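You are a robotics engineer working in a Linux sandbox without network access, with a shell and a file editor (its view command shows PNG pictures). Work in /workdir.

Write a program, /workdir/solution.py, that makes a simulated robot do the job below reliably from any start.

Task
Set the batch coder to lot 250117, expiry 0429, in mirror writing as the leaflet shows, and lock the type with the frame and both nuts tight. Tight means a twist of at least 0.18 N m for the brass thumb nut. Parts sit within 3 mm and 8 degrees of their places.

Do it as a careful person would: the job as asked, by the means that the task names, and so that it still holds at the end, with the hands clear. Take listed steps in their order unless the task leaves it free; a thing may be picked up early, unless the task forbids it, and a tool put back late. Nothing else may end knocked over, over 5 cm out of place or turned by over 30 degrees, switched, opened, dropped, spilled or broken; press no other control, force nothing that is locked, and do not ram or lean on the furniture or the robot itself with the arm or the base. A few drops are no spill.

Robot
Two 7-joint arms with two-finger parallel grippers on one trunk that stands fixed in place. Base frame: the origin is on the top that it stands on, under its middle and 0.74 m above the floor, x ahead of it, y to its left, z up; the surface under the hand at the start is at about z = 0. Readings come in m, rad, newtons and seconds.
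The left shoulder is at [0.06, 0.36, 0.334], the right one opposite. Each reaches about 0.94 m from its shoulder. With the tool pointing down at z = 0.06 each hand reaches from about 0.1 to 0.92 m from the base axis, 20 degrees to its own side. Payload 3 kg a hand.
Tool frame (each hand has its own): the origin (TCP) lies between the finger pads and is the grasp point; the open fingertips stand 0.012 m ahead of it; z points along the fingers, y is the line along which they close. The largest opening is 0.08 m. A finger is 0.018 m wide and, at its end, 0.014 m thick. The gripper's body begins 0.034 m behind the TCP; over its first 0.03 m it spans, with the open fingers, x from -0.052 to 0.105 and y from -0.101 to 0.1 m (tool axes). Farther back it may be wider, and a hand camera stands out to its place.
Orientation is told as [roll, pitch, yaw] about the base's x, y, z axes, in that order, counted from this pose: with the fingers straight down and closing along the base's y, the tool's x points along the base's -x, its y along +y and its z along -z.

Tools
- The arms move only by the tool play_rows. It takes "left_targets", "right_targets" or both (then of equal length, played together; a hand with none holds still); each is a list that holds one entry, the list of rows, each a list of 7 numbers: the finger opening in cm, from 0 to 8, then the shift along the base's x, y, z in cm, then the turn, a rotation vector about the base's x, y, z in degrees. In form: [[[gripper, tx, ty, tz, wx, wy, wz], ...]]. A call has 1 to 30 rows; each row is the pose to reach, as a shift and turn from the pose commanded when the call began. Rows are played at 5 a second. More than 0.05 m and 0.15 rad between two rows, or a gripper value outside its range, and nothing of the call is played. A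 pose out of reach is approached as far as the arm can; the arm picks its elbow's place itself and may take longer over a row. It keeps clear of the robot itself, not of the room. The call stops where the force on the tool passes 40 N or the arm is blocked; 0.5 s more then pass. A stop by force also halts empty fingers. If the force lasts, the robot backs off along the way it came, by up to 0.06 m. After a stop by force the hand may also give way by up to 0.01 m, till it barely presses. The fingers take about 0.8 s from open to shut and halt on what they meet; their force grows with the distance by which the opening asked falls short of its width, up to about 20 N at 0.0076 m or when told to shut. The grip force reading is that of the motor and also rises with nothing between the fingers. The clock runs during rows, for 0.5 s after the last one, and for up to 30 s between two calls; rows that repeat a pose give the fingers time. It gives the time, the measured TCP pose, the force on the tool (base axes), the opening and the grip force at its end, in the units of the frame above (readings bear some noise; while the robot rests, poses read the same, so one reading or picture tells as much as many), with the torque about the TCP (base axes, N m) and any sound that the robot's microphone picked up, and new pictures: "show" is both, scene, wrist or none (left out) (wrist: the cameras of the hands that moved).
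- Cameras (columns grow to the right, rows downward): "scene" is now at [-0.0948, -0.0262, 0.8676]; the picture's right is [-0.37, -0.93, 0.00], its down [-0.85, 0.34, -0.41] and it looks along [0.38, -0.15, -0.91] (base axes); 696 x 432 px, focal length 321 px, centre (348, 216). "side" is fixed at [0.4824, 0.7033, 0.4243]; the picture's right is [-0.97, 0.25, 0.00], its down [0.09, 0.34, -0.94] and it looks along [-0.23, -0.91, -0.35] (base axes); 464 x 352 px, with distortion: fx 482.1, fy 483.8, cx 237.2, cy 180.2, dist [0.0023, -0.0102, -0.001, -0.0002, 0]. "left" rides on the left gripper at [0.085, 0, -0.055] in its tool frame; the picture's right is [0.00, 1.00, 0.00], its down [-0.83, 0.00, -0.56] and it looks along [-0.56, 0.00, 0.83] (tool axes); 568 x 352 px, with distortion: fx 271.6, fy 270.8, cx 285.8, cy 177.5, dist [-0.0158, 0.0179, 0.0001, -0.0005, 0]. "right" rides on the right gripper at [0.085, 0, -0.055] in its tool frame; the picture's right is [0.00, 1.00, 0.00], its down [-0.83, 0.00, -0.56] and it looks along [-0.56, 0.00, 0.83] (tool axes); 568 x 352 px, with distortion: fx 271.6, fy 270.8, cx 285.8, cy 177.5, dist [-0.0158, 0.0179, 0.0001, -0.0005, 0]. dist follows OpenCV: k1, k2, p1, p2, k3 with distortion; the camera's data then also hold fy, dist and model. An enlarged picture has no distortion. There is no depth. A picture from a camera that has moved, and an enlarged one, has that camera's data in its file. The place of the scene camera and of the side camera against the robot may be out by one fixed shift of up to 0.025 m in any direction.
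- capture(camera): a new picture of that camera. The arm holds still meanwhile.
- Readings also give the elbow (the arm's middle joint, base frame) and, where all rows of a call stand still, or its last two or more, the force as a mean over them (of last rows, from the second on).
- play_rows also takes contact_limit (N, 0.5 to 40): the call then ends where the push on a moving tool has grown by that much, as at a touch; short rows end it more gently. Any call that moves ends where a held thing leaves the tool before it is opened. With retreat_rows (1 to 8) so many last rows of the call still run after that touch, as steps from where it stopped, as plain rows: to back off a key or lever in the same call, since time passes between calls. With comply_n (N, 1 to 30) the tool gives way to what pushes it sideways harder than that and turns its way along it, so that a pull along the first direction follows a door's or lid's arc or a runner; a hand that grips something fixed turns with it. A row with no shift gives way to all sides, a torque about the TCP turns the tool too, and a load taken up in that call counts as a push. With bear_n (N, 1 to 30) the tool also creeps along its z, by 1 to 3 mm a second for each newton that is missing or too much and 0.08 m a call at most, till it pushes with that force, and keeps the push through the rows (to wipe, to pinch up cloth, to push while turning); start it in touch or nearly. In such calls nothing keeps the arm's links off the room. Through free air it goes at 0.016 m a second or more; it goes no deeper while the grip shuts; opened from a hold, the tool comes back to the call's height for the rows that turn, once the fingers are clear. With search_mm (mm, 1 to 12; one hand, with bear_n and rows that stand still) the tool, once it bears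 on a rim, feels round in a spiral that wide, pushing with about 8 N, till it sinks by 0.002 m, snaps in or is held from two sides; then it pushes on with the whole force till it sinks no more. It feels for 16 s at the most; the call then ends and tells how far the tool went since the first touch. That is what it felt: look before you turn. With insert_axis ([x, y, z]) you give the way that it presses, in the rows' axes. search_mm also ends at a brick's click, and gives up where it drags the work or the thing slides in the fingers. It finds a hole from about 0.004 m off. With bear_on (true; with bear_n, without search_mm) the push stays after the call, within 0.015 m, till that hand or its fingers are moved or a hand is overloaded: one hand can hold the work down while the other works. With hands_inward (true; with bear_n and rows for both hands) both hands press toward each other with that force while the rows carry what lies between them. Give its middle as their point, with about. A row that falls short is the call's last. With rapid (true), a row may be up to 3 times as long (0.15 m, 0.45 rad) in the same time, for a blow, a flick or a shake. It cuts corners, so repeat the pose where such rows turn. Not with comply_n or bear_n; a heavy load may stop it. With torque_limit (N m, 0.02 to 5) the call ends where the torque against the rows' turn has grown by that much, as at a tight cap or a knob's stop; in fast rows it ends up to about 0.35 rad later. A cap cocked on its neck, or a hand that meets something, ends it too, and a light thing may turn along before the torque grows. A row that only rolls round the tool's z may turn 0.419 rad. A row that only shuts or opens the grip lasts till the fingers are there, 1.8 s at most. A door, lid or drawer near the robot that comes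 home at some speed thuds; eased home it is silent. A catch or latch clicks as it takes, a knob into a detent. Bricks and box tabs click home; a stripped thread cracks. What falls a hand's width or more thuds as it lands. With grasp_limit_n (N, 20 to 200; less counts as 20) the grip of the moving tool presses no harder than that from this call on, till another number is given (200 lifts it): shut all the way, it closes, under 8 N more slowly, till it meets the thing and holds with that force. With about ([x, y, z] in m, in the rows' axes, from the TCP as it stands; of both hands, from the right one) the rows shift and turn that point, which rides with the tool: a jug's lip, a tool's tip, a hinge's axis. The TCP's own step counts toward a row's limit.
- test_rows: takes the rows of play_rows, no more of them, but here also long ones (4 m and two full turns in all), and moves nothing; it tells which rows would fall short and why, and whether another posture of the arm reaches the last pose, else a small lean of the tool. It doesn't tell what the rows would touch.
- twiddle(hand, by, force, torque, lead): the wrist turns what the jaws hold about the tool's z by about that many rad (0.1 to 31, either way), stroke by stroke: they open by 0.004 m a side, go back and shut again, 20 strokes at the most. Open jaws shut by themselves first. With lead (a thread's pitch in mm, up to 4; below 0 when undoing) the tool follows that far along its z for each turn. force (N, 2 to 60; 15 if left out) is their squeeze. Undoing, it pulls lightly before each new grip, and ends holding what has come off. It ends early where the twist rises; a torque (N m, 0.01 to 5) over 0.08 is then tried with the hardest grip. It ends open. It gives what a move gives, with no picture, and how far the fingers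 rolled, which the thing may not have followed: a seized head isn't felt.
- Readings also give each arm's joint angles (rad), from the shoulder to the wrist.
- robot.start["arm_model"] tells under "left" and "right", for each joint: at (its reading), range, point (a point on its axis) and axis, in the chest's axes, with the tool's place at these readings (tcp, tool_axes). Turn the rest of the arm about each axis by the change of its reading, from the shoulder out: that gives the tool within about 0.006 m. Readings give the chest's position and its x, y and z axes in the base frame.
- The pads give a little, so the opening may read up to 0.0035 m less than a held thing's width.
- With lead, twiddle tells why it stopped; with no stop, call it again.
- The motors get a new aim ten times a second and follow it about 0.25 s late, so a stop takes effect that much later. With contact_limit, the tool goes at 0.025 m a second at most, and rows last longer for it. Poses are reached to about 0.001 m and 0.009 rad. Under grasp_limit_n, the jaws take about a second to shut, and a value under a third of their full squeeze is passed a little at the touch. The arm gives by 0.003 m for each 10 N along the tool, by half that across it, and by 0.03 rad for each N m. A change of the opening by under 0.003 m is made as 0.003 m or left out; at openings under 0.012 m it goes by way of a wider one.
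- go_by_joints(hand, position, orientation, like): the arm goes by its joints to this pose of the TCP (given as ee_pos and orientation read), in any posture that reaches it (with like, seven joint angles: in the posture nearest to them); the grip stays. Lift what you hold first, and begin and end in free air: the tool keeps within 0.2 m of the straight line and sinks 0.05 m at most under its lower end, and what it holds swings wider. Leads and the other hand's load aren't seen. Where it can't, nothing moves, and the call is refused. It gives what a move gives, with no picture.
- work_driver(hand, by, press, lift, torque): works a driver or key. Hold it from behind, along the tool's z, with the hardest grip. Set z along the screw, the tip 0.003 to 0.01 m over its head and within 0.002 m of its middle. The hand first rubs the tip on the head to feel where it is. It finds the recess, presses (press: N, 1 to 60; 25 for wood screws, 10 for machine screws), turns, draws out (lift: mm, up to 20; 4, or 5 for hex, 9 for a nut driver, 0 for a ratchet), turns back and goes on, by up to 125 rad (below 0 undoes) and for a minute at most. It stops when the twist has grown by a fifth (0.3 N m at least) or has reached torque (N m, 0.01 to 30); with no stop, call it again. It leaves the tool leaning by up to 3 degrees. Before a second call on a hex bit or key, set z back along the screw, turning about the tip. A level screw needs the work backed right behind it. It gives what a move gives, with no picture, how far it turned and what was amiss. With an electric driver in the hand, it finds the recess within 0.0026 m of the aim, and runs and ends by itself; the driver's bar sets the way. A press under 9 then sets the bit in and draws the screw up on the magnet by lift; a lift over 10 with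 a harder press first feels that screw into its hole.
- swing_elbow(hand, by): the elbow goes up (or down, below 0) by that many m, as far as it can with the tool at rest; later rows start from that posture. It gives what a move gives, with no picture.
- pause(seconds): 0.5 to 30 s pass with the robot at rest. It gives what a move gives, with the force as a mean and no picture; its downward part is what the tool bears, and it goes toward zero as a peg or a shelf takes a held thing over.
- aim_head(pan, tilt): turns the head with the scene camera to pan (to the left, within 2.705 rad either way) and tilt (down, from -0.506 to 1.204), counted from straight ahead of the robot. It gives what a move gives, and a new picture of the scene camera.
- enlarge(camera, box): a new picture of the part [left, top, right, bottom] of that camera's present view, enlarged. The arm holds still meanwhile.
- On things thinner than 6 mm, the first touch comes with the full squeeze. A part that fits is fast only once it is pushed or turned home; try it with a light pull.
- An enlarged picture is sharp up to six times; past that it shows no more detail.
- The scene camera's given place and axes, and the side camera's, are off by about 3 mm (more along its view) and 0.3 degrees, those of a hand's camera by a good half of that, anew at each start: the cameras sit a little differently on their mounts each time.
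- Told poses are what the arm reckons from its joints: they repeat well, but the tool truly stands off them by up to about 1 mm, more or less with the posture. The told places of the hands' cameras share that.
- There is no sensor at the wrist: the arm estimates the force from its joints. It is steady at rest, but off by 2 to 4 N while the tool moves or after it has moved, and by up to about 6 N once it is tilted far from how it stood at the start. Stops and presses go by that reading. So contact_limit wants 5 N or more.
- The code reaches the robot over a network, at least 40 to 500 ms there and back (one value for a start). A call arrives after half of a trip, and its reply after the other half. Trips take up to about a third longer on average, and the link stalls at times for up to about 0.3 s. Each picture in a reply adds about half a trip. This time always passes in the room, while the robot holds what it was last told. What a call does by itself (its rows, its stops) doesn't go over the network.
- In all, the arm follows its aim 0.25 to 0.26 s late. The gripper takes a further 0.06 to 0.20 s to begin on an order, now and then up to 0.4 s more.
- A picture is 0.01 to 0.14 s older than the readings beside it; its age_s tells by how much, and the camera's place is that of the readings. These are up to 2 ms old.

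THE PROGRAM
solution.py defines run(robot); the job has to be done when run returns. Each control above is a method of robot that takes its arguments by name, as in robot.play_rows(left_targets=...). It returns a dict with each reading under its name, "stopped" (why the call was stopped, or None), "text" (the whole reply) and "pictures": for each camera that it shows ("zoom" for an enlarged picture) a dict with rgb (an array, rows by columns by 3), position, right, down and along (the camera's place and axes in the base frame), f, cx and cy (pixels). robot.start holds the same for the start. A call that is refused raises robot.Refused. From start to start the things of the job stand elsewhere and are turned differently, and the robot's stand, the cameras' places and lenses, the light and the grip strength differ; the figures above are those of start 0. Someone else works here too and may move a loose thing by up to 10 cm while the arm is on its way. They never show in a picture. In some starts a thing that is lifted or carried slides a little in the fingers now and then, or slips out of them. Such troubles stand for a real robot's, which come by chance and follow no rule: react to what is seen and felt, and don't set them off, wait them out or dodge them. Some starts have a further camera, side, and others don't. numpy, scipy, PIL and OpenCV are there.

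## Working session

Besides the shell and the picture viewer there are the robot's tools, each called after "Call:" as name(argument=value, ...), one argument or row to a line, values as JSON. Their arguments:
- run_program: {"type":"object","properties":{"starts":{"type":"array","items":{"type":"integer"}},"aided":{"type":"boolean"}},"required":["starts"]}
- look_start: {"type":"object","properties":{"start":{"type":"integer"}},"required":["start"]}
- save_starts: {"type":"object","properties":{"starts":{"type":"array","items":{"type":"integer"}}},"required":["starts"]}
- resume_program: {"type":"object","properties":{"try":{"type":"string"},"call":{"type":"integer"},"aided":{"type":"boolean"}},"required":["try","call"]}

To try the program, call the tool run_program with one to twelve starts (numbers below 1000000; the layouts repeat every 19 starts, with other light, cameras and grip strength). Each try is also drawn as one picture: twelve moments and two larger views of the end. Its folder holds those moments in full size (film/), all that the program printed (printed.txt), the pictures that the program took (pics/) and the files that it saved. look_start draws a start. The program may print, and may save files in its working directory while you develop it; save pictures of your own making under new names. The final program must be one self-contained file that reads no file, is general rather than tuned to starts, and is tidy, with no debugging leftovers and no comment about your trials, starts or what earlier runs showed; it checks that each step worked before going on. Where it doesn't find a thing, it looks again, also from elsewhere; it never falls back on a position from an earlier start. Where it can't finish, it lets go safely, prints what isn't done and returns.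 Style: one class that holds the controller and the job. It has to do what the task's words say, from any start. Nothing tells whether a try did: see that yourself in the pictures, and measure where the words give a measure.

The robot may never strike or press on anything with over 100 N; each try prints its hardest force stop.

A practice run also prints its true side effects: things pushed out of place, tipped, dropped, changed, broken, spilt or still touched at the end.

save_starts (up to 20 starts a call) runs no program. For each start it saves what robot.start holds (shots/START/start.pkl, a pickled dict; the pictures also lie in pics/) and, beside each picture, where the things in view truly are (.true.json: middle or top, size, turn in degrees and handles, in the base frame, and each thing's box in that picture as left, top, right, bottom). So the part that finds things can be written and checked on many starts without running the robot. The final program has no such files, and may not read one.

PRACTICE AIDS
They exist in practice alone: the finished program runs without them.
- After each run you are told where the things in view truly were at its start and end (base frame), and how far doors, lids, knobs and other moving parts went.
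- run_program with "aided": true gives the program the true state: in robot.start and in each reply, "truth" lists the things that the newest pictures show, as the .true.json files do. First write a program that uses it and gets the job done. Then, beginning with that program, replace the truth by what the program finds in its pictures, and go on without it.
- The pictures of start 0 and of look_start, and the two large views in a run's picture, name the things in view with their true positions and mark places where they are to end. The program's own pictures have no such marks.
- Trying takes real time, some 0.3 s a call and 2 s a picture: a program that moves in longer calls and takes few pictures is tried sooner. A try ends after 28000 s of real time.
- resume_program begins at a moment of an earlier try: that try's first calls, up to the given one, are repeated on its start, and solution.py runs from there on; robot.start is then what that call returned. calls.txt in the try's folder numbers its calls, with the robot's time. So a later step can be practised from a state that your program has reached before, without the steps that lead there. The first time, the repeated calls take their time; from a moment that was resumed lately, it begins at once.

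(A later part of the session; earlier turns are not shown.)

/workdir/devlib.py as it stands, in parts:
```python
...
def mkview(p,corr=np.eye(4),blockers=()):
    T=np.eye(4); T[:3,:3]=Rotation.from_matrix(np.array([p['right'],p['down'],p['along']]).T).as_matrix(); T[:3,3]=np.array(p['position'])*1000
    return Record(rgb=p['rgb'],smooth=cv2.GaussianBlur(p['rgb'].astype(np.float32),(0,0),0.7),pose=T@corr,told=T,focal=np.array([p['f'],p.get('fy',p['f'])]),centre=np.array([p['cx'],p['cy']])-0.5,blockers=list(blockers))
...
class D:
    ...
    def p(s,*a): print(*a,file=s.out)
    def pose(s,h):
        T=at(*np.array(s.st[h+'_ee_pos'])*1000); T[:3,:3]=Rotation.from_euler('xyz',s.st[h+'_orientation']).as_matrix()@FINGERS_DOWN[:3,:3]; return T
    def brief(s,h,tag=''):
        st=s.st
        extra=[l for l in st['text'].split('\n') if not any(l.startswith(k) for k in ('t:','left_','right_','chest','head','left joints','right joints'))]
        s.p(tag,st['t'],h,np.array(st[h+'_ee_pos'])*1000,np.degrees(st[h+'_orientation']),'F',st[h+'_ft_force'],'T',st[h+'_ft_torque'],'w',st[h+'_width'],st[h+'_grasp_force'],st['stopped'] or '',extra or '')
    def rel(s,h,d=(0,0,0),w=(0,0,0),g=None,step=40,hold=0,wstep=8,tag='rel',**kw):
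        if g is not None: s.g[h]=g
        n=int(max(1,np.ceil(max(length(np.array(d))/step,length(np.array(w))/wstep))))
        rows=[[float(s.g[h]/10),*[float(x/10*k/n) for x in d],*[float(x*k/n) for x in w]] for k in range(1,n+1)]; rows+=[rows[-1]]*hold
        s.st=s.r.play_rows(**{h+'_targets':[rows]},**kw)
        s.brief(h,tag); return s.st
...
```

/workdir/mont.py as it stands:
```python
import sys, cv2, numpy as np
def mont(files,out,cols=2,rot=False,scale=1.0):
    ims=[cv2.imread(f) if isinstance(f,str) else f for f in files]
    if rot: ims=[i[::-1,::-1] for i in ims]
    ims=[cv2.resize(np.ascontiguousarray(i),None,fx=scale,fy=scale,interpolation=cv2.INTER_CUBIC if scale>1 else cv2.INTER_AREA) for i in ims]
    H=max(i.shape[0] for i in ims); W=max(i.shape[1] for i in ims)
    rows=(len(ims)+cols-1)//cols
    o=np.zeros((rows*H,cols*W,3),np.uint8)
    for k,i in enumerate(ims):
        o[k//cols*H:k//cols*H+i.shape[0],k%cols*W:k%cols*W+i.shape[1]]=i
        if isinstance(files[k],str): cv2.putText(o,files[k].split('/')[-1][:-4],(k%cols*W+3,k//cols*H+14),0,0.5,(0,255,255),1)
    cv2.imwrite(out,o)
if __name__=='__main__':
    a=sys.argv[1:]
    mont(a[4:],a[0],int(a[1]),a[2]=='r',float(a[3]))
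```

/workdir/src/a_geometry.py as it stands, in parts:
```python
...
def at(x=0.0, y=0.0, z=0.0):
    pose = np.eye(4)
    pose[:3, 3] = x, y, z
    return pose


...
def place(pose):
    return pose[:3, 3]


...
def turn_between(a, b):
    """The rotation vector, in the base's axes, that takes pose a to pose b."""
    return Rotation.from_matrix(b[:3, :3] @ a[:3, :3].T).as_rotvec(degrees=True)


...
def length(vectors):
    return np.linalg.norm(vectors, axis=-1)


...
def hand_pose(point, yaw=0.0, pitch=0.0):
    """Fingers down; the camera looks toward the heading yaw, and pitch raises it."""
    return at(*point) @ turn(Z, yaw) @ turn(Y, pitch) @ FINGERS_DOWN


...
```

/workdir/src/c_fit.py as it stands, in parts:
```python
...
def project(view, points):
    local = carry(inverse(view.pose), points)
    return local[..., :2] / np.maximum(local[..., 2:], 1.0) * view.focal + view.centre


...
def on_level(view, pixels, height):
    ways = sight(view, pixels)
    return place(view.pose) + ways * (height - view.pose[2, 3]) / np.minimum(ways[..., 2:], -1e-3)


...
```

Call:
resume_program(
  try="011_start14",
  call=193,
  aided=true,
)

```text
start 14: the program ran to its end; ended at 460 s after 126 calls; force stops 0; side effects: none; picture: runs/012_start14/film.png
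truly, at the start (base frame, m): blue type holder middle [0.32, -0.02, 0.029], turned -90.0 degrees; figure zero type middle [0.429, 0.201, 0.021], turned 47.0 degrees; figure zero type middle [0.484, 0.147, 0.021], turned 131.0 degrees; figure one type middle [0.345, 0.149, 0.021], turned -85.0 degrees; figure one type middle [0.206, 0.298, 0.021], turned 27.0 degrees; figure two type middle [0.28, 0.222, 0.021], turned 77.0 degrees; figure two type middle [0.283, 0.293, 0.021], turned 147.0 degrees; figure four type middle [0.483, -0.168, 0.021], turned -113.0 degrees; figure five type middle [0.418, -0.306, 0.021], turned 99.0 degrees; figure seven type middle [0.274, -0.295, 0.021], turned 87.0 degrees; figure nine type middle [0.246, -0.136, 0.021], turned 115.0 degrees; locking frame middle [0.435, -0.02, 0.019], turned -90.0 degrees; brass thumb nut middle [0.396, 0.15, 0.014], turned -90.0 degrees; brass thumb nut middle [0.407, -0.141, 0.014], turned -170.0 degrees; coder leaflet middle [0.625, -0.02, 0.133], turned -90.0 degrees; figure three type middle [0.345, -0.189, 0.021], turned -88.0 degrees
truly, at the end (base frame, m): blue type holder middle [0.322, -0.014, 0.029], turned -91.0 degrees; figure zero type middle [0.306, -0.039, 0.037], turned -91.0 degrees; figure one type middle [0.337, -0.04, 0.037], turned -91.0 degrees; figure one type middle [0.207, 0.299, 0.021], turned 27.0 degrees; figure two type middle [0.306, -0.022, 0.037], turned -91.0 degrees; figure two type middle [0.284, 0.294, 0.021], turned 147.0 degrees; figure four type middle [0.484, -0.167, 0.021], turned -113.0 degrees; figure five type middle [0.419, -0.305, 0.021], turned 99.0 degrees; figure nine type middle [0.339, 0.028, 0.037], turned -93.0 degrees; locking frame middle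 [0.322, -0.014, 0.036], turned -91.0 degrees; brass thumb nut middle [0.323, 0.055, 0.043], turned -34.0 degrees; brass thumb nut middle [0.408, -0.14, 0.014], turned -170.0 degrees; coder work board middle [0.351, -0.019, 0.008], turned -90.0 degrees; figure three type middle [0.346, -0.188, 0.021], turned -88.0 degrees; figure eight type middle [0.286, -0.234, 0.021], turned -93.0 degrees; coder leaflet middle [0.625, -0.02, 0.133], turned -90.0 degrees
```

```bash
cd /workdir; grep -v -E "^(shut|open|move)" runs/012_start14/log.txt | cut -c1-220
```

```text
  look err [-0.25 -0.68 17.88 -0.01  0.02 79.7 ] F [-0.2  -0.74  5.08  0.02 -0.03 -0.02] 0.97 1.0 1
      [([0.32, -0.02, 0.029], -90.0, 0), ([0.32, 0.049, 0.049], -4.0, 0)]
TURN 0 242.0 left [319.4  48.   60.9] [ -0.29  -0.8  -98.32] F [-3.1, -0.7, 0.6] T [0.04, 0.15, -0.08] w 0.0248 32.6  
TURN 1 250.1 left [319.4  48.5  60.5] [ -0.11   0.4  -98.43] F [-2.9, -1.7, 0.1] T [0.0, -0.01, -0.08] w 0.0245 32.7  
TURN 2 256.9 left [319.3  48.5  61.6] [  0.11  -0.11 -97.86] F [-2.1, 1.7, 3.5] T [0.11, -0.05, -0.11] w 0.0245 33.0  
TURN 3 264.8 left [319.6  48.4  60.1] [ -0.11  -0.29 -98.38] F [-2.5, -4.1, 0.2] T [0.05, -0.02, -0.06] w 0.0245 33.3  
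  look err [-0.25 -0.8  17.03 -0.02  0.01 79.78] F [-0.13 -0.69  5.12  0.02 -0.   -0.09] 0.95 1.0 2
      [([0.32, -0.02, 0.029], -90.0, 0), ([0.32, 0.049, 0.049], 4.0, 0)]
TURN 4 271.8 left [319.3  47.9  60.2] [ -0.11   0.29 -98.38] F [-5.1, -1.3, -0.1] T [0.05, 0.04, -0.13] w 0.0241 33.3  
TURN 5 279.0 left [319.4  48.2  59.7] [  0.    -0.11 -98.32] F [-3.0, -1.0, -0.5] T [0.07, 0.17, -0.04] w 0.0241 33.0  
TURN 6 286.4 left [319.4  48.3  60. ] [  0.     0.   -98.49] F [-5.1, -1.1, -1.2] T [0.04, 0.04, -0.24] w 0.0245 33.5  
TURN 7 293.7 left [319.7  49.2  59.9] [  0.     0.11 -98.2 ] F [-1.3, 0.3, -0.8] T [0.07, -0.03, -0.1] w 0.0245 33.4  
  look err [-0.25 -0.85 16.06  0.    0.04 79.82] F [-0.4  -0.55  4.87  0.02 -0.03 -0.13] 0.96 1.0 3
      [([0.32, -0.02, 0.029], -90.0, 0), ([0.32, 0.049, 0.048], 10.0, 0)]
TURN 8 301.5 left [319.4  47.9  60.5] [ -0.11  -0.17 -98.32] F [-2.9, -1.2, 0.2] T [0.09, 0.34, -0.09] w 0.0245 33.4  
TURN 9 308.8 left [319.5  48.7  58.9] [ -0.11   0.   -98.2 ] F [1.3, 0.2, -1.2] T [-0.11, 0.24, -0.01] w 0.0245 33.0  
TURN 10 316.7 left [319.7  48.9  58.7] [  0.     0.11 -97.98] F [-4.0, -1.8, -1.4] T [-0.01, 0.2, -0.15] w 0.0245 32.5  
TURN 11 324.2 left [319.7  48.   58.9] [ -0.11  -0.29 -98.32] F [-5.1, -5.7, -1.6] T [-0.03, 0.02, -0.14] w 0.0245 32.9  
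  look err [-0.28 -0.86 15.12 -0.01  0.02 79.8 ] F [-0.51 -0.46  4.99  0.03 -0.   -0.12] 0.86 1.0 4
      [([0.32, -0.02, 0.029], -90.0, 0), ([0.32, 0.049, 0.047], 16.0, 0)]
TURN 12 331.8 left [319.7  47.8  58.6] [  0.11  -0.11 -97.92] F [-6.2, -8.0, -0.9] T [-0.06, 0.04, 0.05] w 0.0245 32.9  
TURN 13 339.1 left [319.7  48.   58.2] [  0.    -0.17 -98.09] F [-7.3, -10.3, 0.0] T [-0.05, 0.12, -0.06] w 0.0245 33.1  
TURN 14 347.1 left [319.7  47.6  58.4] [  0.11  -0.11 -97.92] F [-8.5, -15.0, -0.5] T [-0.04, 0.2, -0.17] w 0.0245 33.0  
TURN 15 356.0 left [320.6  48.9  58.3] [ -0.23   0.   -98.2 ] F [-8.4, -13.9, 1.3] T [-0.17, 0.15, -0.19] w 0.0245 33.3  
  look err [-0.39 -1.23 14.34 -0.09 -0.01 80.28] F [-2.23 -0.01  5.22  0.06  0.06 -0.59] 0.91 1.0 5
      [([0.321, -0.018, 0.029], -90.0, 0), ([0.321, 0.051, 0.046], 116.0, 0)]
TURN 16 364.3 left [320.8  50.8  57.2] [  0.     0.17 -97.98] F [-9.5, -6.9, -0.7] T [-0.15, 0.09, -0.11] w 0.0245 32.9  
TURN 17 372.0 left [320.6  49.3  57.2] [  0.23  -0.11 -97.8 ] F [-6.6, -13.2, -0.3] T [-0.14, 0.14, -0.1] w 0.0248 32.8  
TURN 18 379.3 left [320.7  50.4  57.8] [  0.    -0.29 -97.92] F [-10.3, -15.0, 0.8] T [0.02, 0.23, -0.15] w 0.0241 33.4  
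TURN 19 386.8 left [321.2  51.6  57.5] [  0.11   0.23 -98.09] F [-7.0, -14.6, -0.1] T [-0.02, 0.28, -0.02] w 0.0245 33.3  
  look err [-0.64 -1.19 13.74 -0.1   0.04 80.58] F [-4.08  0.34  5.08  0.09  0.04 -0.89] 0.92 1.0 6
      [([0.321, -0.016, 0.029], -91.0, 0), ([0.322, 0.053, 0.045], -101.0, 0)]
TURN 20 394.8 left [321.2  51.3  57. ] [ -0.11   0.   -98.61] F [-6.9, -10.0, -1.3] T [0.04, 0.23, -0.07] w 0.0248 33.0  
TURN 21 402.6 left [322.   52.6  57.2] [  0.11  -0.11 -97.29] F [-7.3, -8.9, 2.0] T [-0.14, 0.29, -0.14] w 0.0245 33.3  
TURN 22 410.1 left [322.   53.1  56.3] [ -0.11  -0.17 -98.49] F [-6.1, -12.6, -0.8] T [-0.09, 0.1, -0.16] w 0.0248 32.9  
TURN 23 418.5 left [322.3  54.   56.3] [  0.     0.23 -98.2 ] F [-3.5, -10.3, -0.1] T [0.0, 0.17, -0.05] w 0.0245 33.1  
  look err [-0.76 -1.29 12.95 -0.12  0.02 80.94] F [-5.41  0.77  5.07  0.1   0.07 -1.25] 0.9 1.0 7
      [([0.322, -0.014, 0.029], -91.0, 0), ([0.323, 0.055, 0.044], -25.0, 0)]
TURN 24 428.0 left [322.1  53.9  57. ] [ -0.11   0.   -97.63] F [-3.4, -6.8, -1.8] T [0.03, 0.18, -0.07] w 0.0241 33.1  
TURN 25 435.5 left [322.1  54.   56.6] [  0.     0.06 -98.2 ] F [-5.9, -6.7, -0.4] T [-0.08, 0.13, -0.06] w 0.0245 32.9  
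TURN 26 443.1 left [322.2  53.9  55.5] [  0.     0.11 -98.32] F [-3.5, -8.6, -1.3] T [-0.1, 0.27, -0.07] w 0.0245 33.3  
TURN 27 451.3 left [322.2  54.4  55.8] [ -0.11  -0.34 -97.69] F [-5.1, -10.7, -1.4] T [0.09, 0.35, -0.02] w 0.0245 32.7  
  look err [-0.75 -1.05 11.83 -0.14  0.02 81.  ] F [-6.28  0.98  5.03  0.1   0.07 -1.32] 0.91 1.0 8
      [([0.322, -0.014, 0.029], -91.0, 0), ([0.323, 0.055, 0.043], -20.0, 0)]
TURN 28 457.6 left [324.   54.6  56.1] [  0.     0.52 -22.57] F [-0.1, 1.7, -0.6] T [-0.12, 0.23, 0.0] w 0.0245 33.0 stopped in row 3 (left hand): the torque grew by the amount asked; the commanded pose is now the measur
  look err [-0.98 -1.02 11.86 -0.15  0.06 80.97] F [-6.11  0.97  4.92  0.11  0.05 -1.28] 0.91 1.0 9
      [([0.322, -0.014, 0.029], -91.0, 0), ([0.323, 0.055, 0.043], -34.0, 0)]
  look err [-0.74 -1.2  11.9  -0.13 -0.02 80.97] F [-6.16  0.98  5.08  0.12  0.09 -1.28] 0.89 1.0 10
      [([0.322, -0.014, 0.029], -91.0, 0), ([0.323, 0.055, 0.043], -34.0, 0)]
```

```bash
cd /workdir; tail -7 runs/012_start14/calls.txt; cat > solution.py <<'EOF'
import sys; sys.path.insert(0,'/workdir')
from devlib import *
def run(robot):
    d=D(robot); h='left'; d.g[h]=0
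    def tr():
        r=robot.capture(camera=h)
        d.p('     ',[(t['centre'],t['yaw'],t['tilt']) for t in r['truth'] if 'nut' in t['name'] and t['centre'][2]>.03 or 'holder' in t['name']])
    d.brief(h); tr()
    d.rel(h,g=0,grasp_limit_n=50,tag='shut')
    for i in range(22):
        d.rel(h,w=(0,0,-3),hold=2,tag='step %d'%i)
        if i%2: tr()
    d.rel(h,g=33); tr()
EOF
```

```text
313 455.5 s enlarge
314 456.6 s play_rows
315 457.6 s play_rows
316 457.7 s enlarge
317 458.7 s play_rows
318 459.7 s play_rows
319 459.7 s enlarge
```

Call:
resume_program(
  try="012_start14",
  call=313,
  aided=true,
)

```text
start 14: the program ran to its end; ended at 485 s after 37 calls; force stops 0; side effects: none; picture: runs/013_start14/film.png
truly, at the start (base frame, m): blue type holder middle [0.32, -0.02, 0.029], turned -90.0 degrees; figure zero type middle [0.429, 0.201, 0.021], turned 47.0 degrees; figure zero type middle [0.484, 0.147, 0.021], turned 131.0 degrees; figure one type middle [0.345, 0.149, 0.021], turned -85.0 degrees; figure one type middle [0.206, 0.298, 0.021], turned 27.0 degrees; figure two type middle [0.28, 0.222, 0.021], turned 77.0 degrees; figure two type middle [0.283, 0.293, 0.021], turned 147.0 degrees; figure four type middle [0.483, -0.168, 0.021], turned -113.0 degrees; figure five type middle [0.418, -0.306, 0.021], turned 99.0 degrees; figure seven type middle [0.274, -0.295, 0.021], turned 87.0 degrees; figure nine type middle [0.246, -0.136, 0.021], turned 115.0 degrees; locking frame middle [0.435, -0.02, 0.019], turned -90.0 degrees; brass thumb nut middle [0.396, 0.15, 0.014], turned -90.0 degrees; brass thumb nut middle [0.407, -0.141, 0.014], turned -170.0 degrees; coder leaflet middle [0.625, -0.02, 0.133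], turned -90.0 degrees; figure three type middle [0.345, -0.189, 0.021], turned -88.0 degrees
truly, at the end (base frame, m): blue type holder middle [0.322, -0.013, 0.029], turned -91.0 degrees; figure one type middle [0.337, -0.039, 0.037], turned -91.0 degrees; figure one type middle [0.207, 0.3, 0.021], turned 27.0 degrees; figure two type middle [0.306, -0.022, 0.037], turned -91.0 degrees; figure two type middle [0.284, 0.295, 0.021], turned 147.0 degrees; figure four type middle [0.484, -0.166, 0.021], turned -113.0 degrees; figure five type middle [0.419, -0.304, 0.021], turned 99.0 degrees; figure nine type middle [0.339, 0.029, 0.037], turned -93.0 degrees; locking frame middle [0.322, -0.014, 0.036], turned -91.0 degrees; brass thumb nut middle [0.323, 0.056, 0.043], turned -33.0 degrees; brass thumb nut middle [0.408, -0.139, 0.014], turned -170.0 degrees; coder work board middle [0.351, -0.018, 0.008], turned -90.0 degrees; figure three type middle [0.346, -0.187, 0.021], turned -88.0 degrees; coder leaflet middle [0.625, -0.02, 0.133], turned -90.0 degrees
```

```bash
cd /workdir; cat runs/013_start14/log.txt | cut -c1-250
```

```text
 455.5 left [324.8  58.   56. ] [ 0.29  0.4  -9.91] F [-0.8, 0.5, -2.1] T [0.02, 0.04, -0.09] w 0.0331 0.1  ['2.34 times; it has an f, cx and cy of its own']
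      [([0.322, -0.014, 0.029], -91.0, 0), ([0.323, 0.055, 0.043], -20.0, 0)]
shut 456.6 left [324.2  54.9  56.1] [  0.23   0.4  -10.03] F [-1.2, -8.0, -1.2] T [-0.08, 0.06, 0.04] w 0.0245 33.1  
step 0 457.8 left [324.1  54.9  56.1] [  0.     0.29 -12.61] F [-2.2, -10.9, -1.5] T [0.14, -0.02, 0.15] w 0.0245 32.8  
step 1 458.9 left [324.2  54.8  56.1] [ -0.11   0.29 -15.7 ] F [-1.8, -9.3, -0.6] T [0.04, 0.05, 0.14] w 0.0245 33.0  
      [([0.322, -0.014, 0.029], -91.0, 0), ([0.323, 0.055, 0.043], -26.0, 0)]
step 2 460.2 left [324.2  54.8  56. ] [ -0.17   0.4  -18.62] F [-1.0, -9.0, -1.1] T [-0.08, 0.22, 0.16] w 0.0245 32.5  
step 3 461.4 left [324.3  54.6  56.1] [ -0.11   0.29 -21.6 ] F [-1.1, -8.9, 0.2] T [-0.03, 0.07, 0.23] w 0.0245 32.9  
      [([0.322, -0.014, 0.029], -91.0, 0), ([0.323, 0.055, 0.043], -31.0, 0)]
step 4 462.6 left [324.1  54.6  56.1] [ -0.29   0.29 -24.69] F [-2.1, -9.1, -1.7] T [-0.05, 0.15, 0.21] w 0.0245 33.1  
step 5 463.8 left [324.   54.6  56.1] [  0.     0.63 -27.73] F [-2.7, -8.4, -1.4] T [-0.2, 0.16, 0.2] w 0.0248 32.2  
      [([0.322, -0.013, 0.029], -91.0, 0), ([0.323, 0.055, 0.043], -31.0, 0)]
step 6 465.0 left [323.7  54.7  56.2] [  0.     0.4  -30.88] F [-2.0, -10.4, -0.7] T [-0.04, 0.32, 0.12] w 0.0248 33.3  
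step 7 466.2 left [323.5  55.   56.3] [ -0.23   0.57 -33.8 ] F [-4.0, -8.4, -0.1] T [-0.14, 0.03, 0.08] w 0.0248 33.0  
      [([0.322, -0.013, 0.029], -91.0, 0), ([0.323, 0.056, 0.043], -32.0, 0)]
step 8 467.4 left [323.6  54.8  56.3] [ -0.11   0.52 -36.73] F [-7.2, -10.0, -0.2] T [-0.01, -0.05, 0.04] w 0.0248 33.1  
step 9 468.6 left [323.4  55.   56.4] [  0.     0.29 -39.88] F [-1.7, -11.2, 1.0] T [-0.06, 0.39, 0.01] w 0.0245 32.7  
      [([0.322, -0.013, 0.029], -91.0, 0), ([0.323, 0.056, 0.043], -32.0, 0)]
step 10 469.9 left [323.   55.3  56.4] [  0.     0.4  -43.09] F [-4.0, -9.8, -0.7] T [-0.08, 0.21, -0.05] w 0.0245 33.3  
step 11 471.0 left [323.1  55.2  56.4] [  0.     0.11 -45.89] F [-4.8, -8.3, -0.3] T [0.0, 0.17, 0.1] w 0.0245 32.6  
      [([0.322, -0.013, 0.029], -91.0, 0), ([0.323, 0.056, 0.043], -32.0, 0)]
step 12 472.3 left [322.8  55.4  56.5] [ -0.11   0.29 -48.53] F [-6.2, -7.4, -1.5] T [-0.07, 0.05, 0.12] w 0.0245 33.2  
step 13 473.6 left [322.8  55.3  56.6] [  0.     0.23 -51.51] F [-6.3, -8.9, -0.7] T [0.09, -0.08, 0.16] w 0.0245 33.5  
      [([0.322, -0.013, 0.029], -91.0, 0), ([0.323, 0.056, 0.043], -32.0, 0)]
step 14 474.9 left [322.8  55.4  56.5] [  0.     0.17 -54.49] F [-4.6, -8.3, -1.3] T [-0.17, 0.16, 0.26] w 0.0245 33.0  
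step 15 476.1 left [322.6  55.6  56.5] [ -0.06   0.29 -57.81] F [-6.5, -8.0, -1.8] T [0.04, -0.18, -0.01] w 0.0248 32.4  
      [([0.322, -0.013, 0.029], -91.0, 0), ([0.323, 0.056, 0.043], -33.0, 0)]
step 16 477.3 left [322.4  56.3  56.2] [ -0.11   0.4  -60.79] F [-7.1, -5.2, 0.5] T [-0.18, 0.12, 0.05] w 0.0248 33.0  
step 17 478.5 left [322.5  56.3  56.3] [ -0.11   0.23 -63.83] F [-6.2, -7.4, -0.8] T [-0.11, 0.1, -0.02] w 0.0248 33.2  
      [([0.322, -0.013, 0.029], -91.0, 0), ([0.323, 0.056, 0.043], -33.0, 0)]
step 18 479.7 left [322.5  56.3  56.3] [ -0.11   0.29 -67.09] F [-5.1, -7.1, -1.0] T [-0.25, 0.33, 0.04] w 0.0248 32.2  
step 19 480.9 left [322.6  56.3  56.3] [ -0.23   0.17 -70.02] F [-7.5, -3.6, -0.2] T [-0.18, 0.06, -0.17] w 0.0245 33.5  
      [([0.322, -0.013, 0.029], -91.0, 0), ([0.323, 0.056, 0.043], -33.0, 0)]
step 20 482.2 left [322.6  56.6  56.3] [  0.     0.23 -72.59] F [-7.1, -5.1, -0.8] T [-0.07, 0.13, -0.14] w 0.0245 32.5  
step 21 483.3 left [322.7  56.9  56.7] [  0.11   0.52 -75.97] F [-7.9, -5.2, 0.5] T [-0.01, 0.0, -0.09] w 0.0245 33.1  
      [([0.322, -0.013, 0.029], -91.0, 0), ([0.323, 0.056, 0.043], -33.0, 0)]
rel 484.8 left [322.7  56.9  56.6] [  0.11   0.52 -76.09] F [-0.5, -0.3, -1.0] T [-0.03, 0.05, -0.12] w 0.0331 0.1  
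      [([0.322, -0.013, 0.029], -91.0, 0), ([0.323, 0.056, 0.043], -33.0, 0)]
```

```bash
cd /workdir; ls runs/004_start4/pics | head -8; python3 mont.py v/a.png 2 r 1.3 runs/004_start4/pics/00[12]_*.png runs/004_start14/pics/00[12]_*.png; python3 - <<'EOF'
import json,glob
import numpy as np
for s in range(19):
    seen={}
    for f in sorted(glob.glob(f'/workdir/shots/{s}/pics/*.true.json')):
        for t in json.load(open(f))['things']: seen[(t['name'],tuple(t['centre']))]=t
    T=list(seen.values()); g=lambda n:[t for t in T if n in t['name']]
    L=g('leaflet')[0]; F=g('frame'); H=g('holder')
    e=L['centre'][0]-.0965
    near=[(t['name'].split()[1],round((t['centre'][0]-e)*1000),round((t['centre'][1]-L['centre'][1])*1000),t['yaw'],t['tilt']) for t in T if ('figure' in t['name'] or 'nut' in t['name']) and t['centre'][0]>e-.05]
    print(s,'L',L['centre'][:2],L['yaw'],'F',F[0]['centre'][:2] if F else None,F[0]['yaw'] if F else None,'H',H[0]['centre'][:2],H[0]['yaw'],near)
EOF
```

```text
000_left.json
000_left.png
000_right.json
000_right.png
000_scene.json
000_scene.png
000_side.json
000_side.png
0 L [0.616, -0.075] -91.0 F [0.435, -0.07] -90.0 H [0.306, -0.02] 87.0 [('one', -31, 81, -5.0, 0), ('four', -40, -137, 154.0, 0), ('five', -26, -231, 12.0, 0)]
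1 L [0.575, 0.08] -90.0 F [0.385, 0.08] -90.0 H [0.27, 0.08] -90.0 [('zero', -14, 22, 5.0, 90), ('one', -15, 155, 177.0, 90)]
2 L [0.625, 0.08] -90.0 F [0.435, 0.08] -90.0 H [0.32, 0.08] -90.0 []
3 L [0.625, -0.07] -90.0 F [0.435, -0.07] -90.0 H [0.32, -0.07] -90.0 [('zero', -36, 233, 177.0, 0), ('thumb', -32, 152, -84.0, 0), ('thumb', -31, 1, -106.0, 0)]
4 L [0.621, -0.018] -89.0 F [0.431, 0.0] -91.0 H [0.316, 0.001] -91.0 [('one', -45, 166, -175.0, 0), ('four', -33, 13, 64.0, 0), ('thumb', -43, 208, 73.0, 0)]
5 L [0.62, -0.091] -90.0 F [0.432, -0.118] -89.0 H [0.317, -0.12] -89.0 []
6 L [0.625, 0.08] -90.0 F [0.435, 0.08] -90.0 H [0.32, 0.08] -90.0 [('zero', -14, -13, 129.0, 90), ('thumb', -31, 61, 162.0, 0)]
7 L [0.616, 0.079] -89.0 F [0.425, 0.073] -90.0 H [0.31, 0.072] -90.0 [('one', -43, 1, 161.0, 0), ('five', -42, -257, 8.0, 0)]
8 L [0.625, 0.08] -90.0 F [0.435, 0.08] -90.0 H [0.32, 0.08] -90.0 [('one', -29, 32, 41.0, 0), ('four', -38, -174, -71.0, 0)]
9 L [0.625, -0.12] -90.0 F [0.435, -0.12] -90.0 H [0.32, -0.12] -90.0 [('zero', -30, 115, -60.0, 0), ('four', -12, -49, -88.0, 98)]
10 L [0.625, -0.02] -90.0 F [0.435, -0.02] -90.0 H [0.32, -0.02] -90.0 [('thumb', -31, 71, 135.0, 0)]
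11 L [0.625, -0.02] -90.0 F [0.435, -0.02] -90.0 H [0.32, -0.02] -90.0 [('zero', -38, 211, -86.0, 0), ('four', -32, 53, -136.0, 0), ('thumb', -34, -21, 80.0, 0)]
12 L [0.62, -0.011] -91.0 F [0.435, -0.02] -90.0 H [0.308, 0.028] -85.0 [('five', -36, -261, 154.0, 0), ('thumb', -37, -124, 155.0, 0)]
13 L [0.621, 0.099] -89.0 F [0.433, 0.103] -90.0 H [0.308, 0.13] -108.0 [('zero', -45, 266, -84.0, 0), ('zero', -49, 133, -168.0, 0), ('thumb', -44, -180, 177.0, 0)]
14 L [0.625, -0.02] -90.0 F [0.435, -0.02] -90.0 H [0.32, -0.02] -90.0 [('zero', -44, 167, 131.0, 0), ('four', -45, -148, -113.0, 0)]
15 L [0.625, -0.02] -90.0 F [0.435, -0.02] -90.0 H [0.317, -0.048] 98.0 [('thumb', -32, -9, 159.0, 0)]
16 L [0.616, -0.168] -91.0 F [0.435, -0.07] -90.0 H [0.32, -0.07] -90.0 [('zero', -35, 356, 64.0, 0), ('thumb', -47, -72, -123.0, 0)]
17 L [0.575, 0.03] -90.0 F [0.385, 0.03] -90.0 H [0.27, 0.03] -90.0 [('thumb', -29, -187, -3.0, 0)]
18 L [0.625, -0.02] -90.0 F [0.434, -0.011] -91.0 H [0.311, -0.059] -92.0 [][ WARN:0@0.005] global loadsave.cpp:275 findDecoder imread_('runs/004_start4/pics/00[12]_*.png'): can't open/read file: check file path/integrity
[ WARN:0@0.005] global loadsave.cpp:275 findDecoder imread_('runs/004_start14/pics/00[12]_*.png'): can't open/read file: check file path/integrity
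Traceback (most recent call last):
  File "/workdir/mont.py", line 15, in <module>
    mont(a[4:],a[0],int(a[1]),a[2]=='r',float(a[3]))
    ~~~~^^^^^^^^^^^^^^^^^^^^^^^^^^^^^^^^^^^^^^^^^^^^
  File "/workdir/mont.py", line 4, in mont
    if rot: ims=[i[::-1,::-1] for i in ims]
                 ~^^^^^^^^^^^
TypeError: 'NoneType' object is not subscriptable
```

View /workdir/v/a.png

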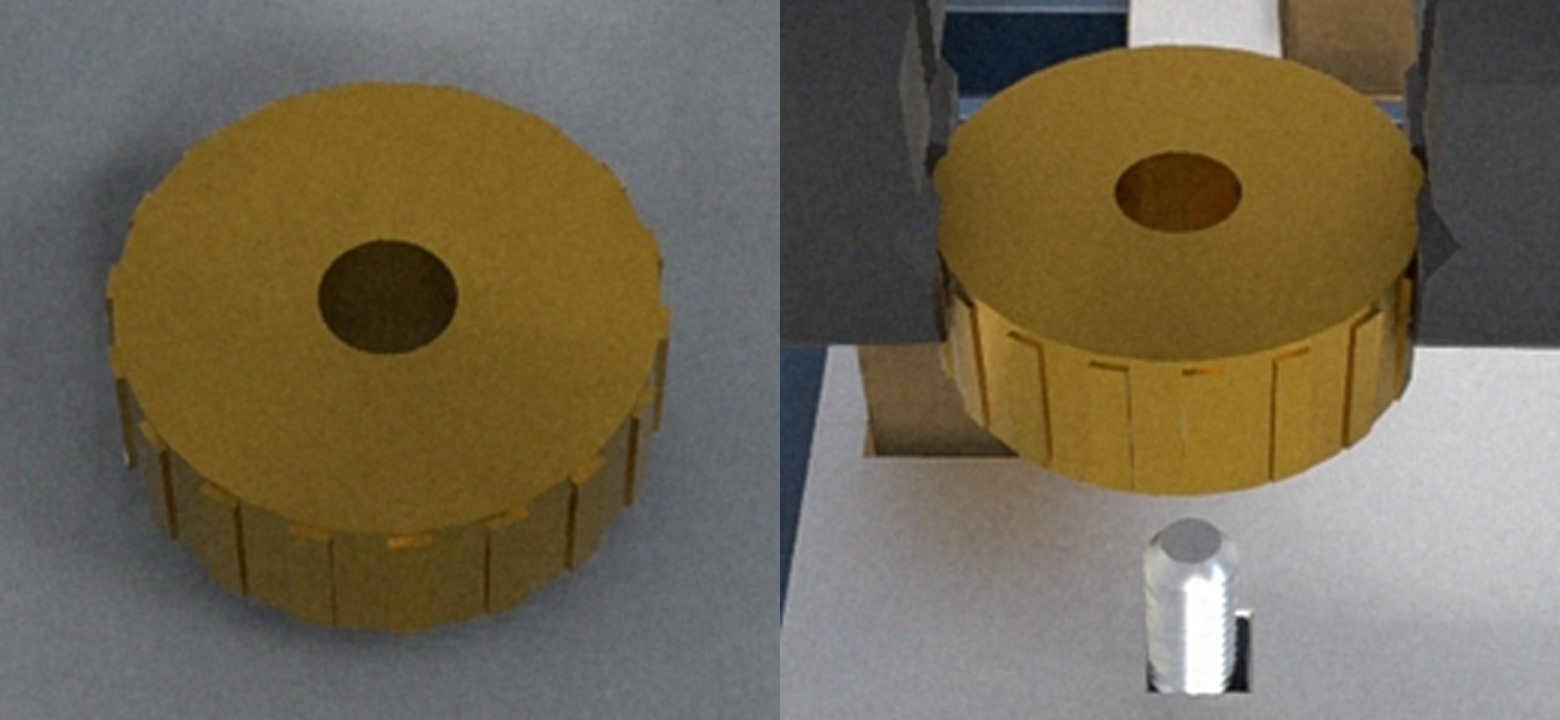

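```bash
cd /workdir; python3 - <<'EOF'
import pickle,cv2,numpy as np
from mont import mont
ims=[]
for s in (4,14):
    L=pickle.load(open(f'runs/004_start{s}/log.pkl','rb'))
    print(type(L),len(L),L[0].keys() if isinstance(L[0],dict) else L[0])
    for i in (0,1):
        p=L[i]; 
        rgb=p['rgb'] if 'rgb' in p else p['pic']['rgb']
        ims.append(rgb[:,:,::-1])
mont(ims,'v/a.png',2,False,1.35)
EOF
```

```text
<class 'list'> 22 dict_keys(['tag', 'pic', 'st', 'truth'])
<class 'list'> 22 dict_keys(['tag', 'pic', 'st', 'truth'])
```

View /workdir/v/a.png

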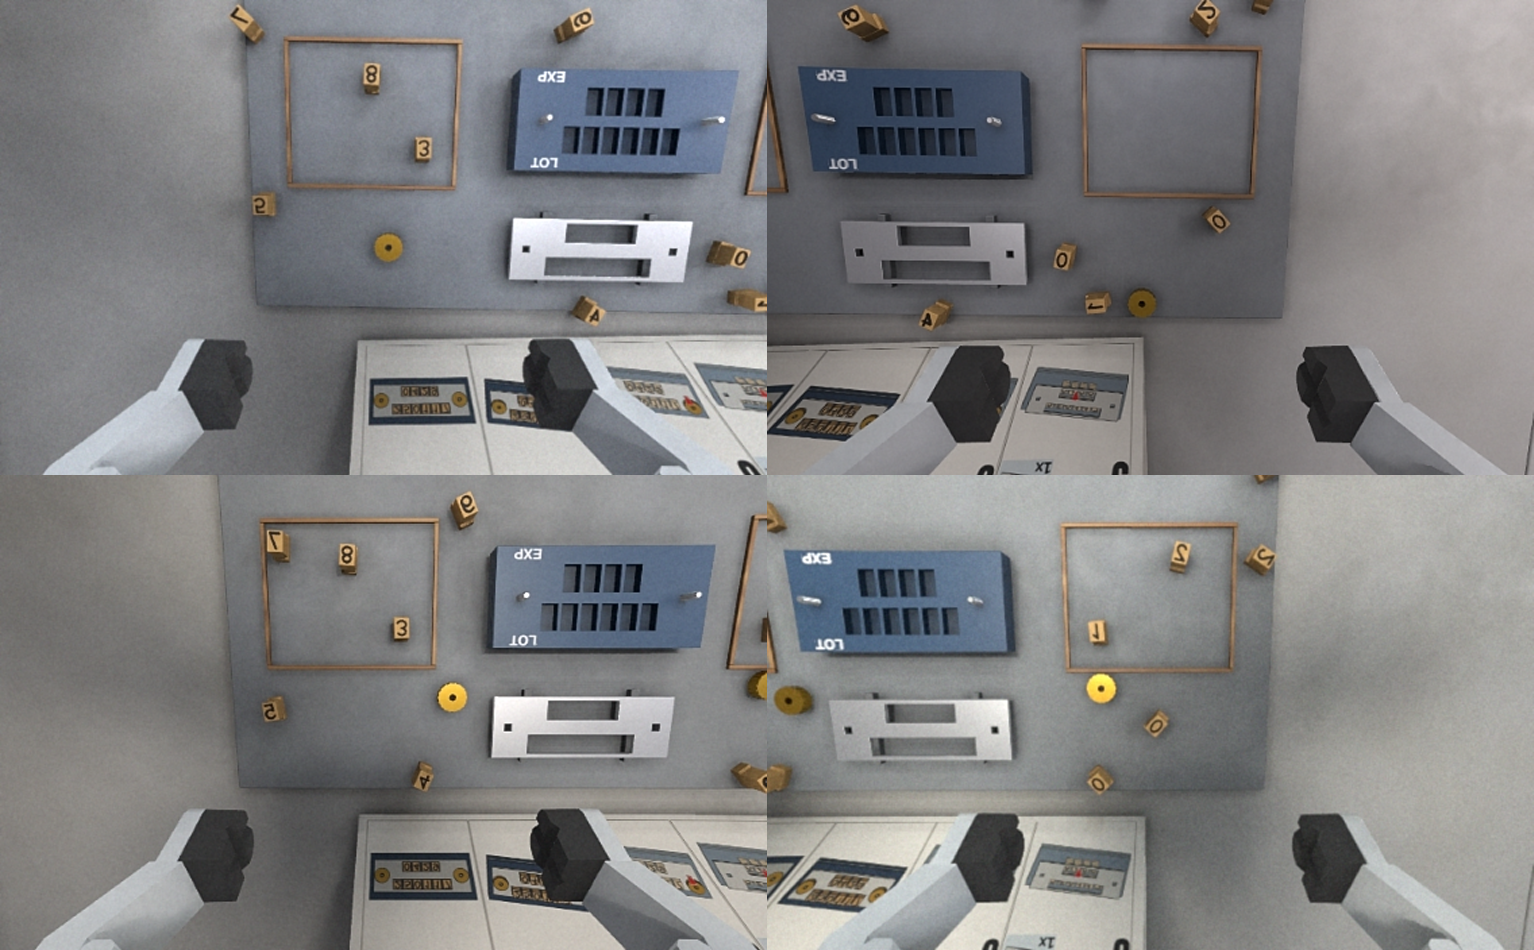

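```bash
cd /workdir; cat > /tmp/fp.py <<'EOF'
import sys; sys.path.insert(0,'/workdir')
from devlib import *
mount=at(85,0,-55)@np.array([[0,-.8271,-.5621,0],[1,0,0,0],[0,-.5621,.8271,0],[0,0,0,1]])
for p,pitch in [((430,170,280),25),((340,240,270),15),((320,230,270),20)]:
    v=Record(pose=hand_pose(p,0,pitch)@mount,focal=np.array([271.6,270.8]),centre=np.array([285.8,177.5]))
    print(p,pitch,place(v.pose),[on_level(v,u,15)[:2].round() for u in ([0,0],[568,0],[0,250],[568,250],[284,352])])
EOF
python3 /tmp/fp.py; cat > solution.py <<'EOF'
import sys; sys.path.insert(0,'/workdir')
from devlib import *
def run(robot):
    d=D(robot); log=[]; truth={}
    def note(T):
        for t in T or []: truth[(t['name'],tuple(t['centre']))]=t
    note(robot.start['truth'])
    def both(targets):
        rows={}
        P={h:d.pose(h) for h in targets}
        n=int(max(max(np.ceil(length(place(T)-place(P[h]))/40),np.ceil(length(turn_between(P[h],T))/8)) for h,T in targets.items()))
        for h,T in targets.items():
            dd=(place(T)-place(P[h]))/10; w=turn_between(P[h],T)
            rows[h+'_targets']=[[[8.0,*map(float,dd*k/n),*map(float,w*k/n)] for k in range(1,n+1)]]
        d.st=robot.play_rows(**rows)
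        for h in targets: d.brief(h); d.p(d.st[h+'_joint angles'],d.st[h+'_elbow'])
    done=set()
    for tag,(x,y,z,pitch) in (('A',(430,170,280,25)),('B',(330,240,270,18))):
        both({'left':hand_pose((x,y,z),0,pitch),'right':hand_pose((x,-y,z),0,pitch)})
        for h in ('left','right'):
            r=robot.enlarge(camera=h,box=[0,0,568,352]); note(r['truth']); p=r['pictures']['zoom']
            log.append(dict(tag=tag,hand=h,pic=p,pose=d.pose(h))); v=mkview(p)
            for key,t in list(truth.items()):
                if not ('figure' in t['name'] or 'nut' in t['name']): continue
                c=np.array(t['centre'])*1000; u=project(v,c)
                if not (25<u[0]<543 and 25<u[1]<245) or (c[1]>0)!=(h=='left') or (key in done and t['tilt']<3): continue
                done.add(key); half=np.array([47,29]); u=np.clip(u,half,[568-47,352-29])
                r=robot.enlarge(camera=h,box=[int(round(q)) for q in np.r_[u-half,u+half]])
                log.append(dict(tag='zoom',hand=h,pic=r['pictures']['zoom'],thing=t,pose=d.pose(h)))
    pickle.dump(dict(log=log,truth=list(truth.values()),start={k:v for k,v in robot.start.items() if k!='pictures'}),open('log.pkl','wb'))
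EOF
```

```text
(430, 170, 280) 25 [376.21 170.   365.77] [array([ 220., -168.]), array([220., 504.]), array([ 534., -221.]), array([534., 556.]), array([692., 167.])]
(340, 240, 270) 15 [272.13 240.   345.13] [array([190., -59.]), array([190., 536.]), array([ 496., -166.]), array([496., 641.]), array([695., 237.])]
(320, 230, 270) 20 [258.94 230.   350.75] [array([143., -83.]), array([143., 539.]), array([ 446., -161.]), array([446., 616.]), array([619., 227.])]
```

```bash
cd /workdir; sed -i "s/('B',(330,240,270,18))/('B',(340,230,270,38))/" solution.py
```

```text
(no output)
```

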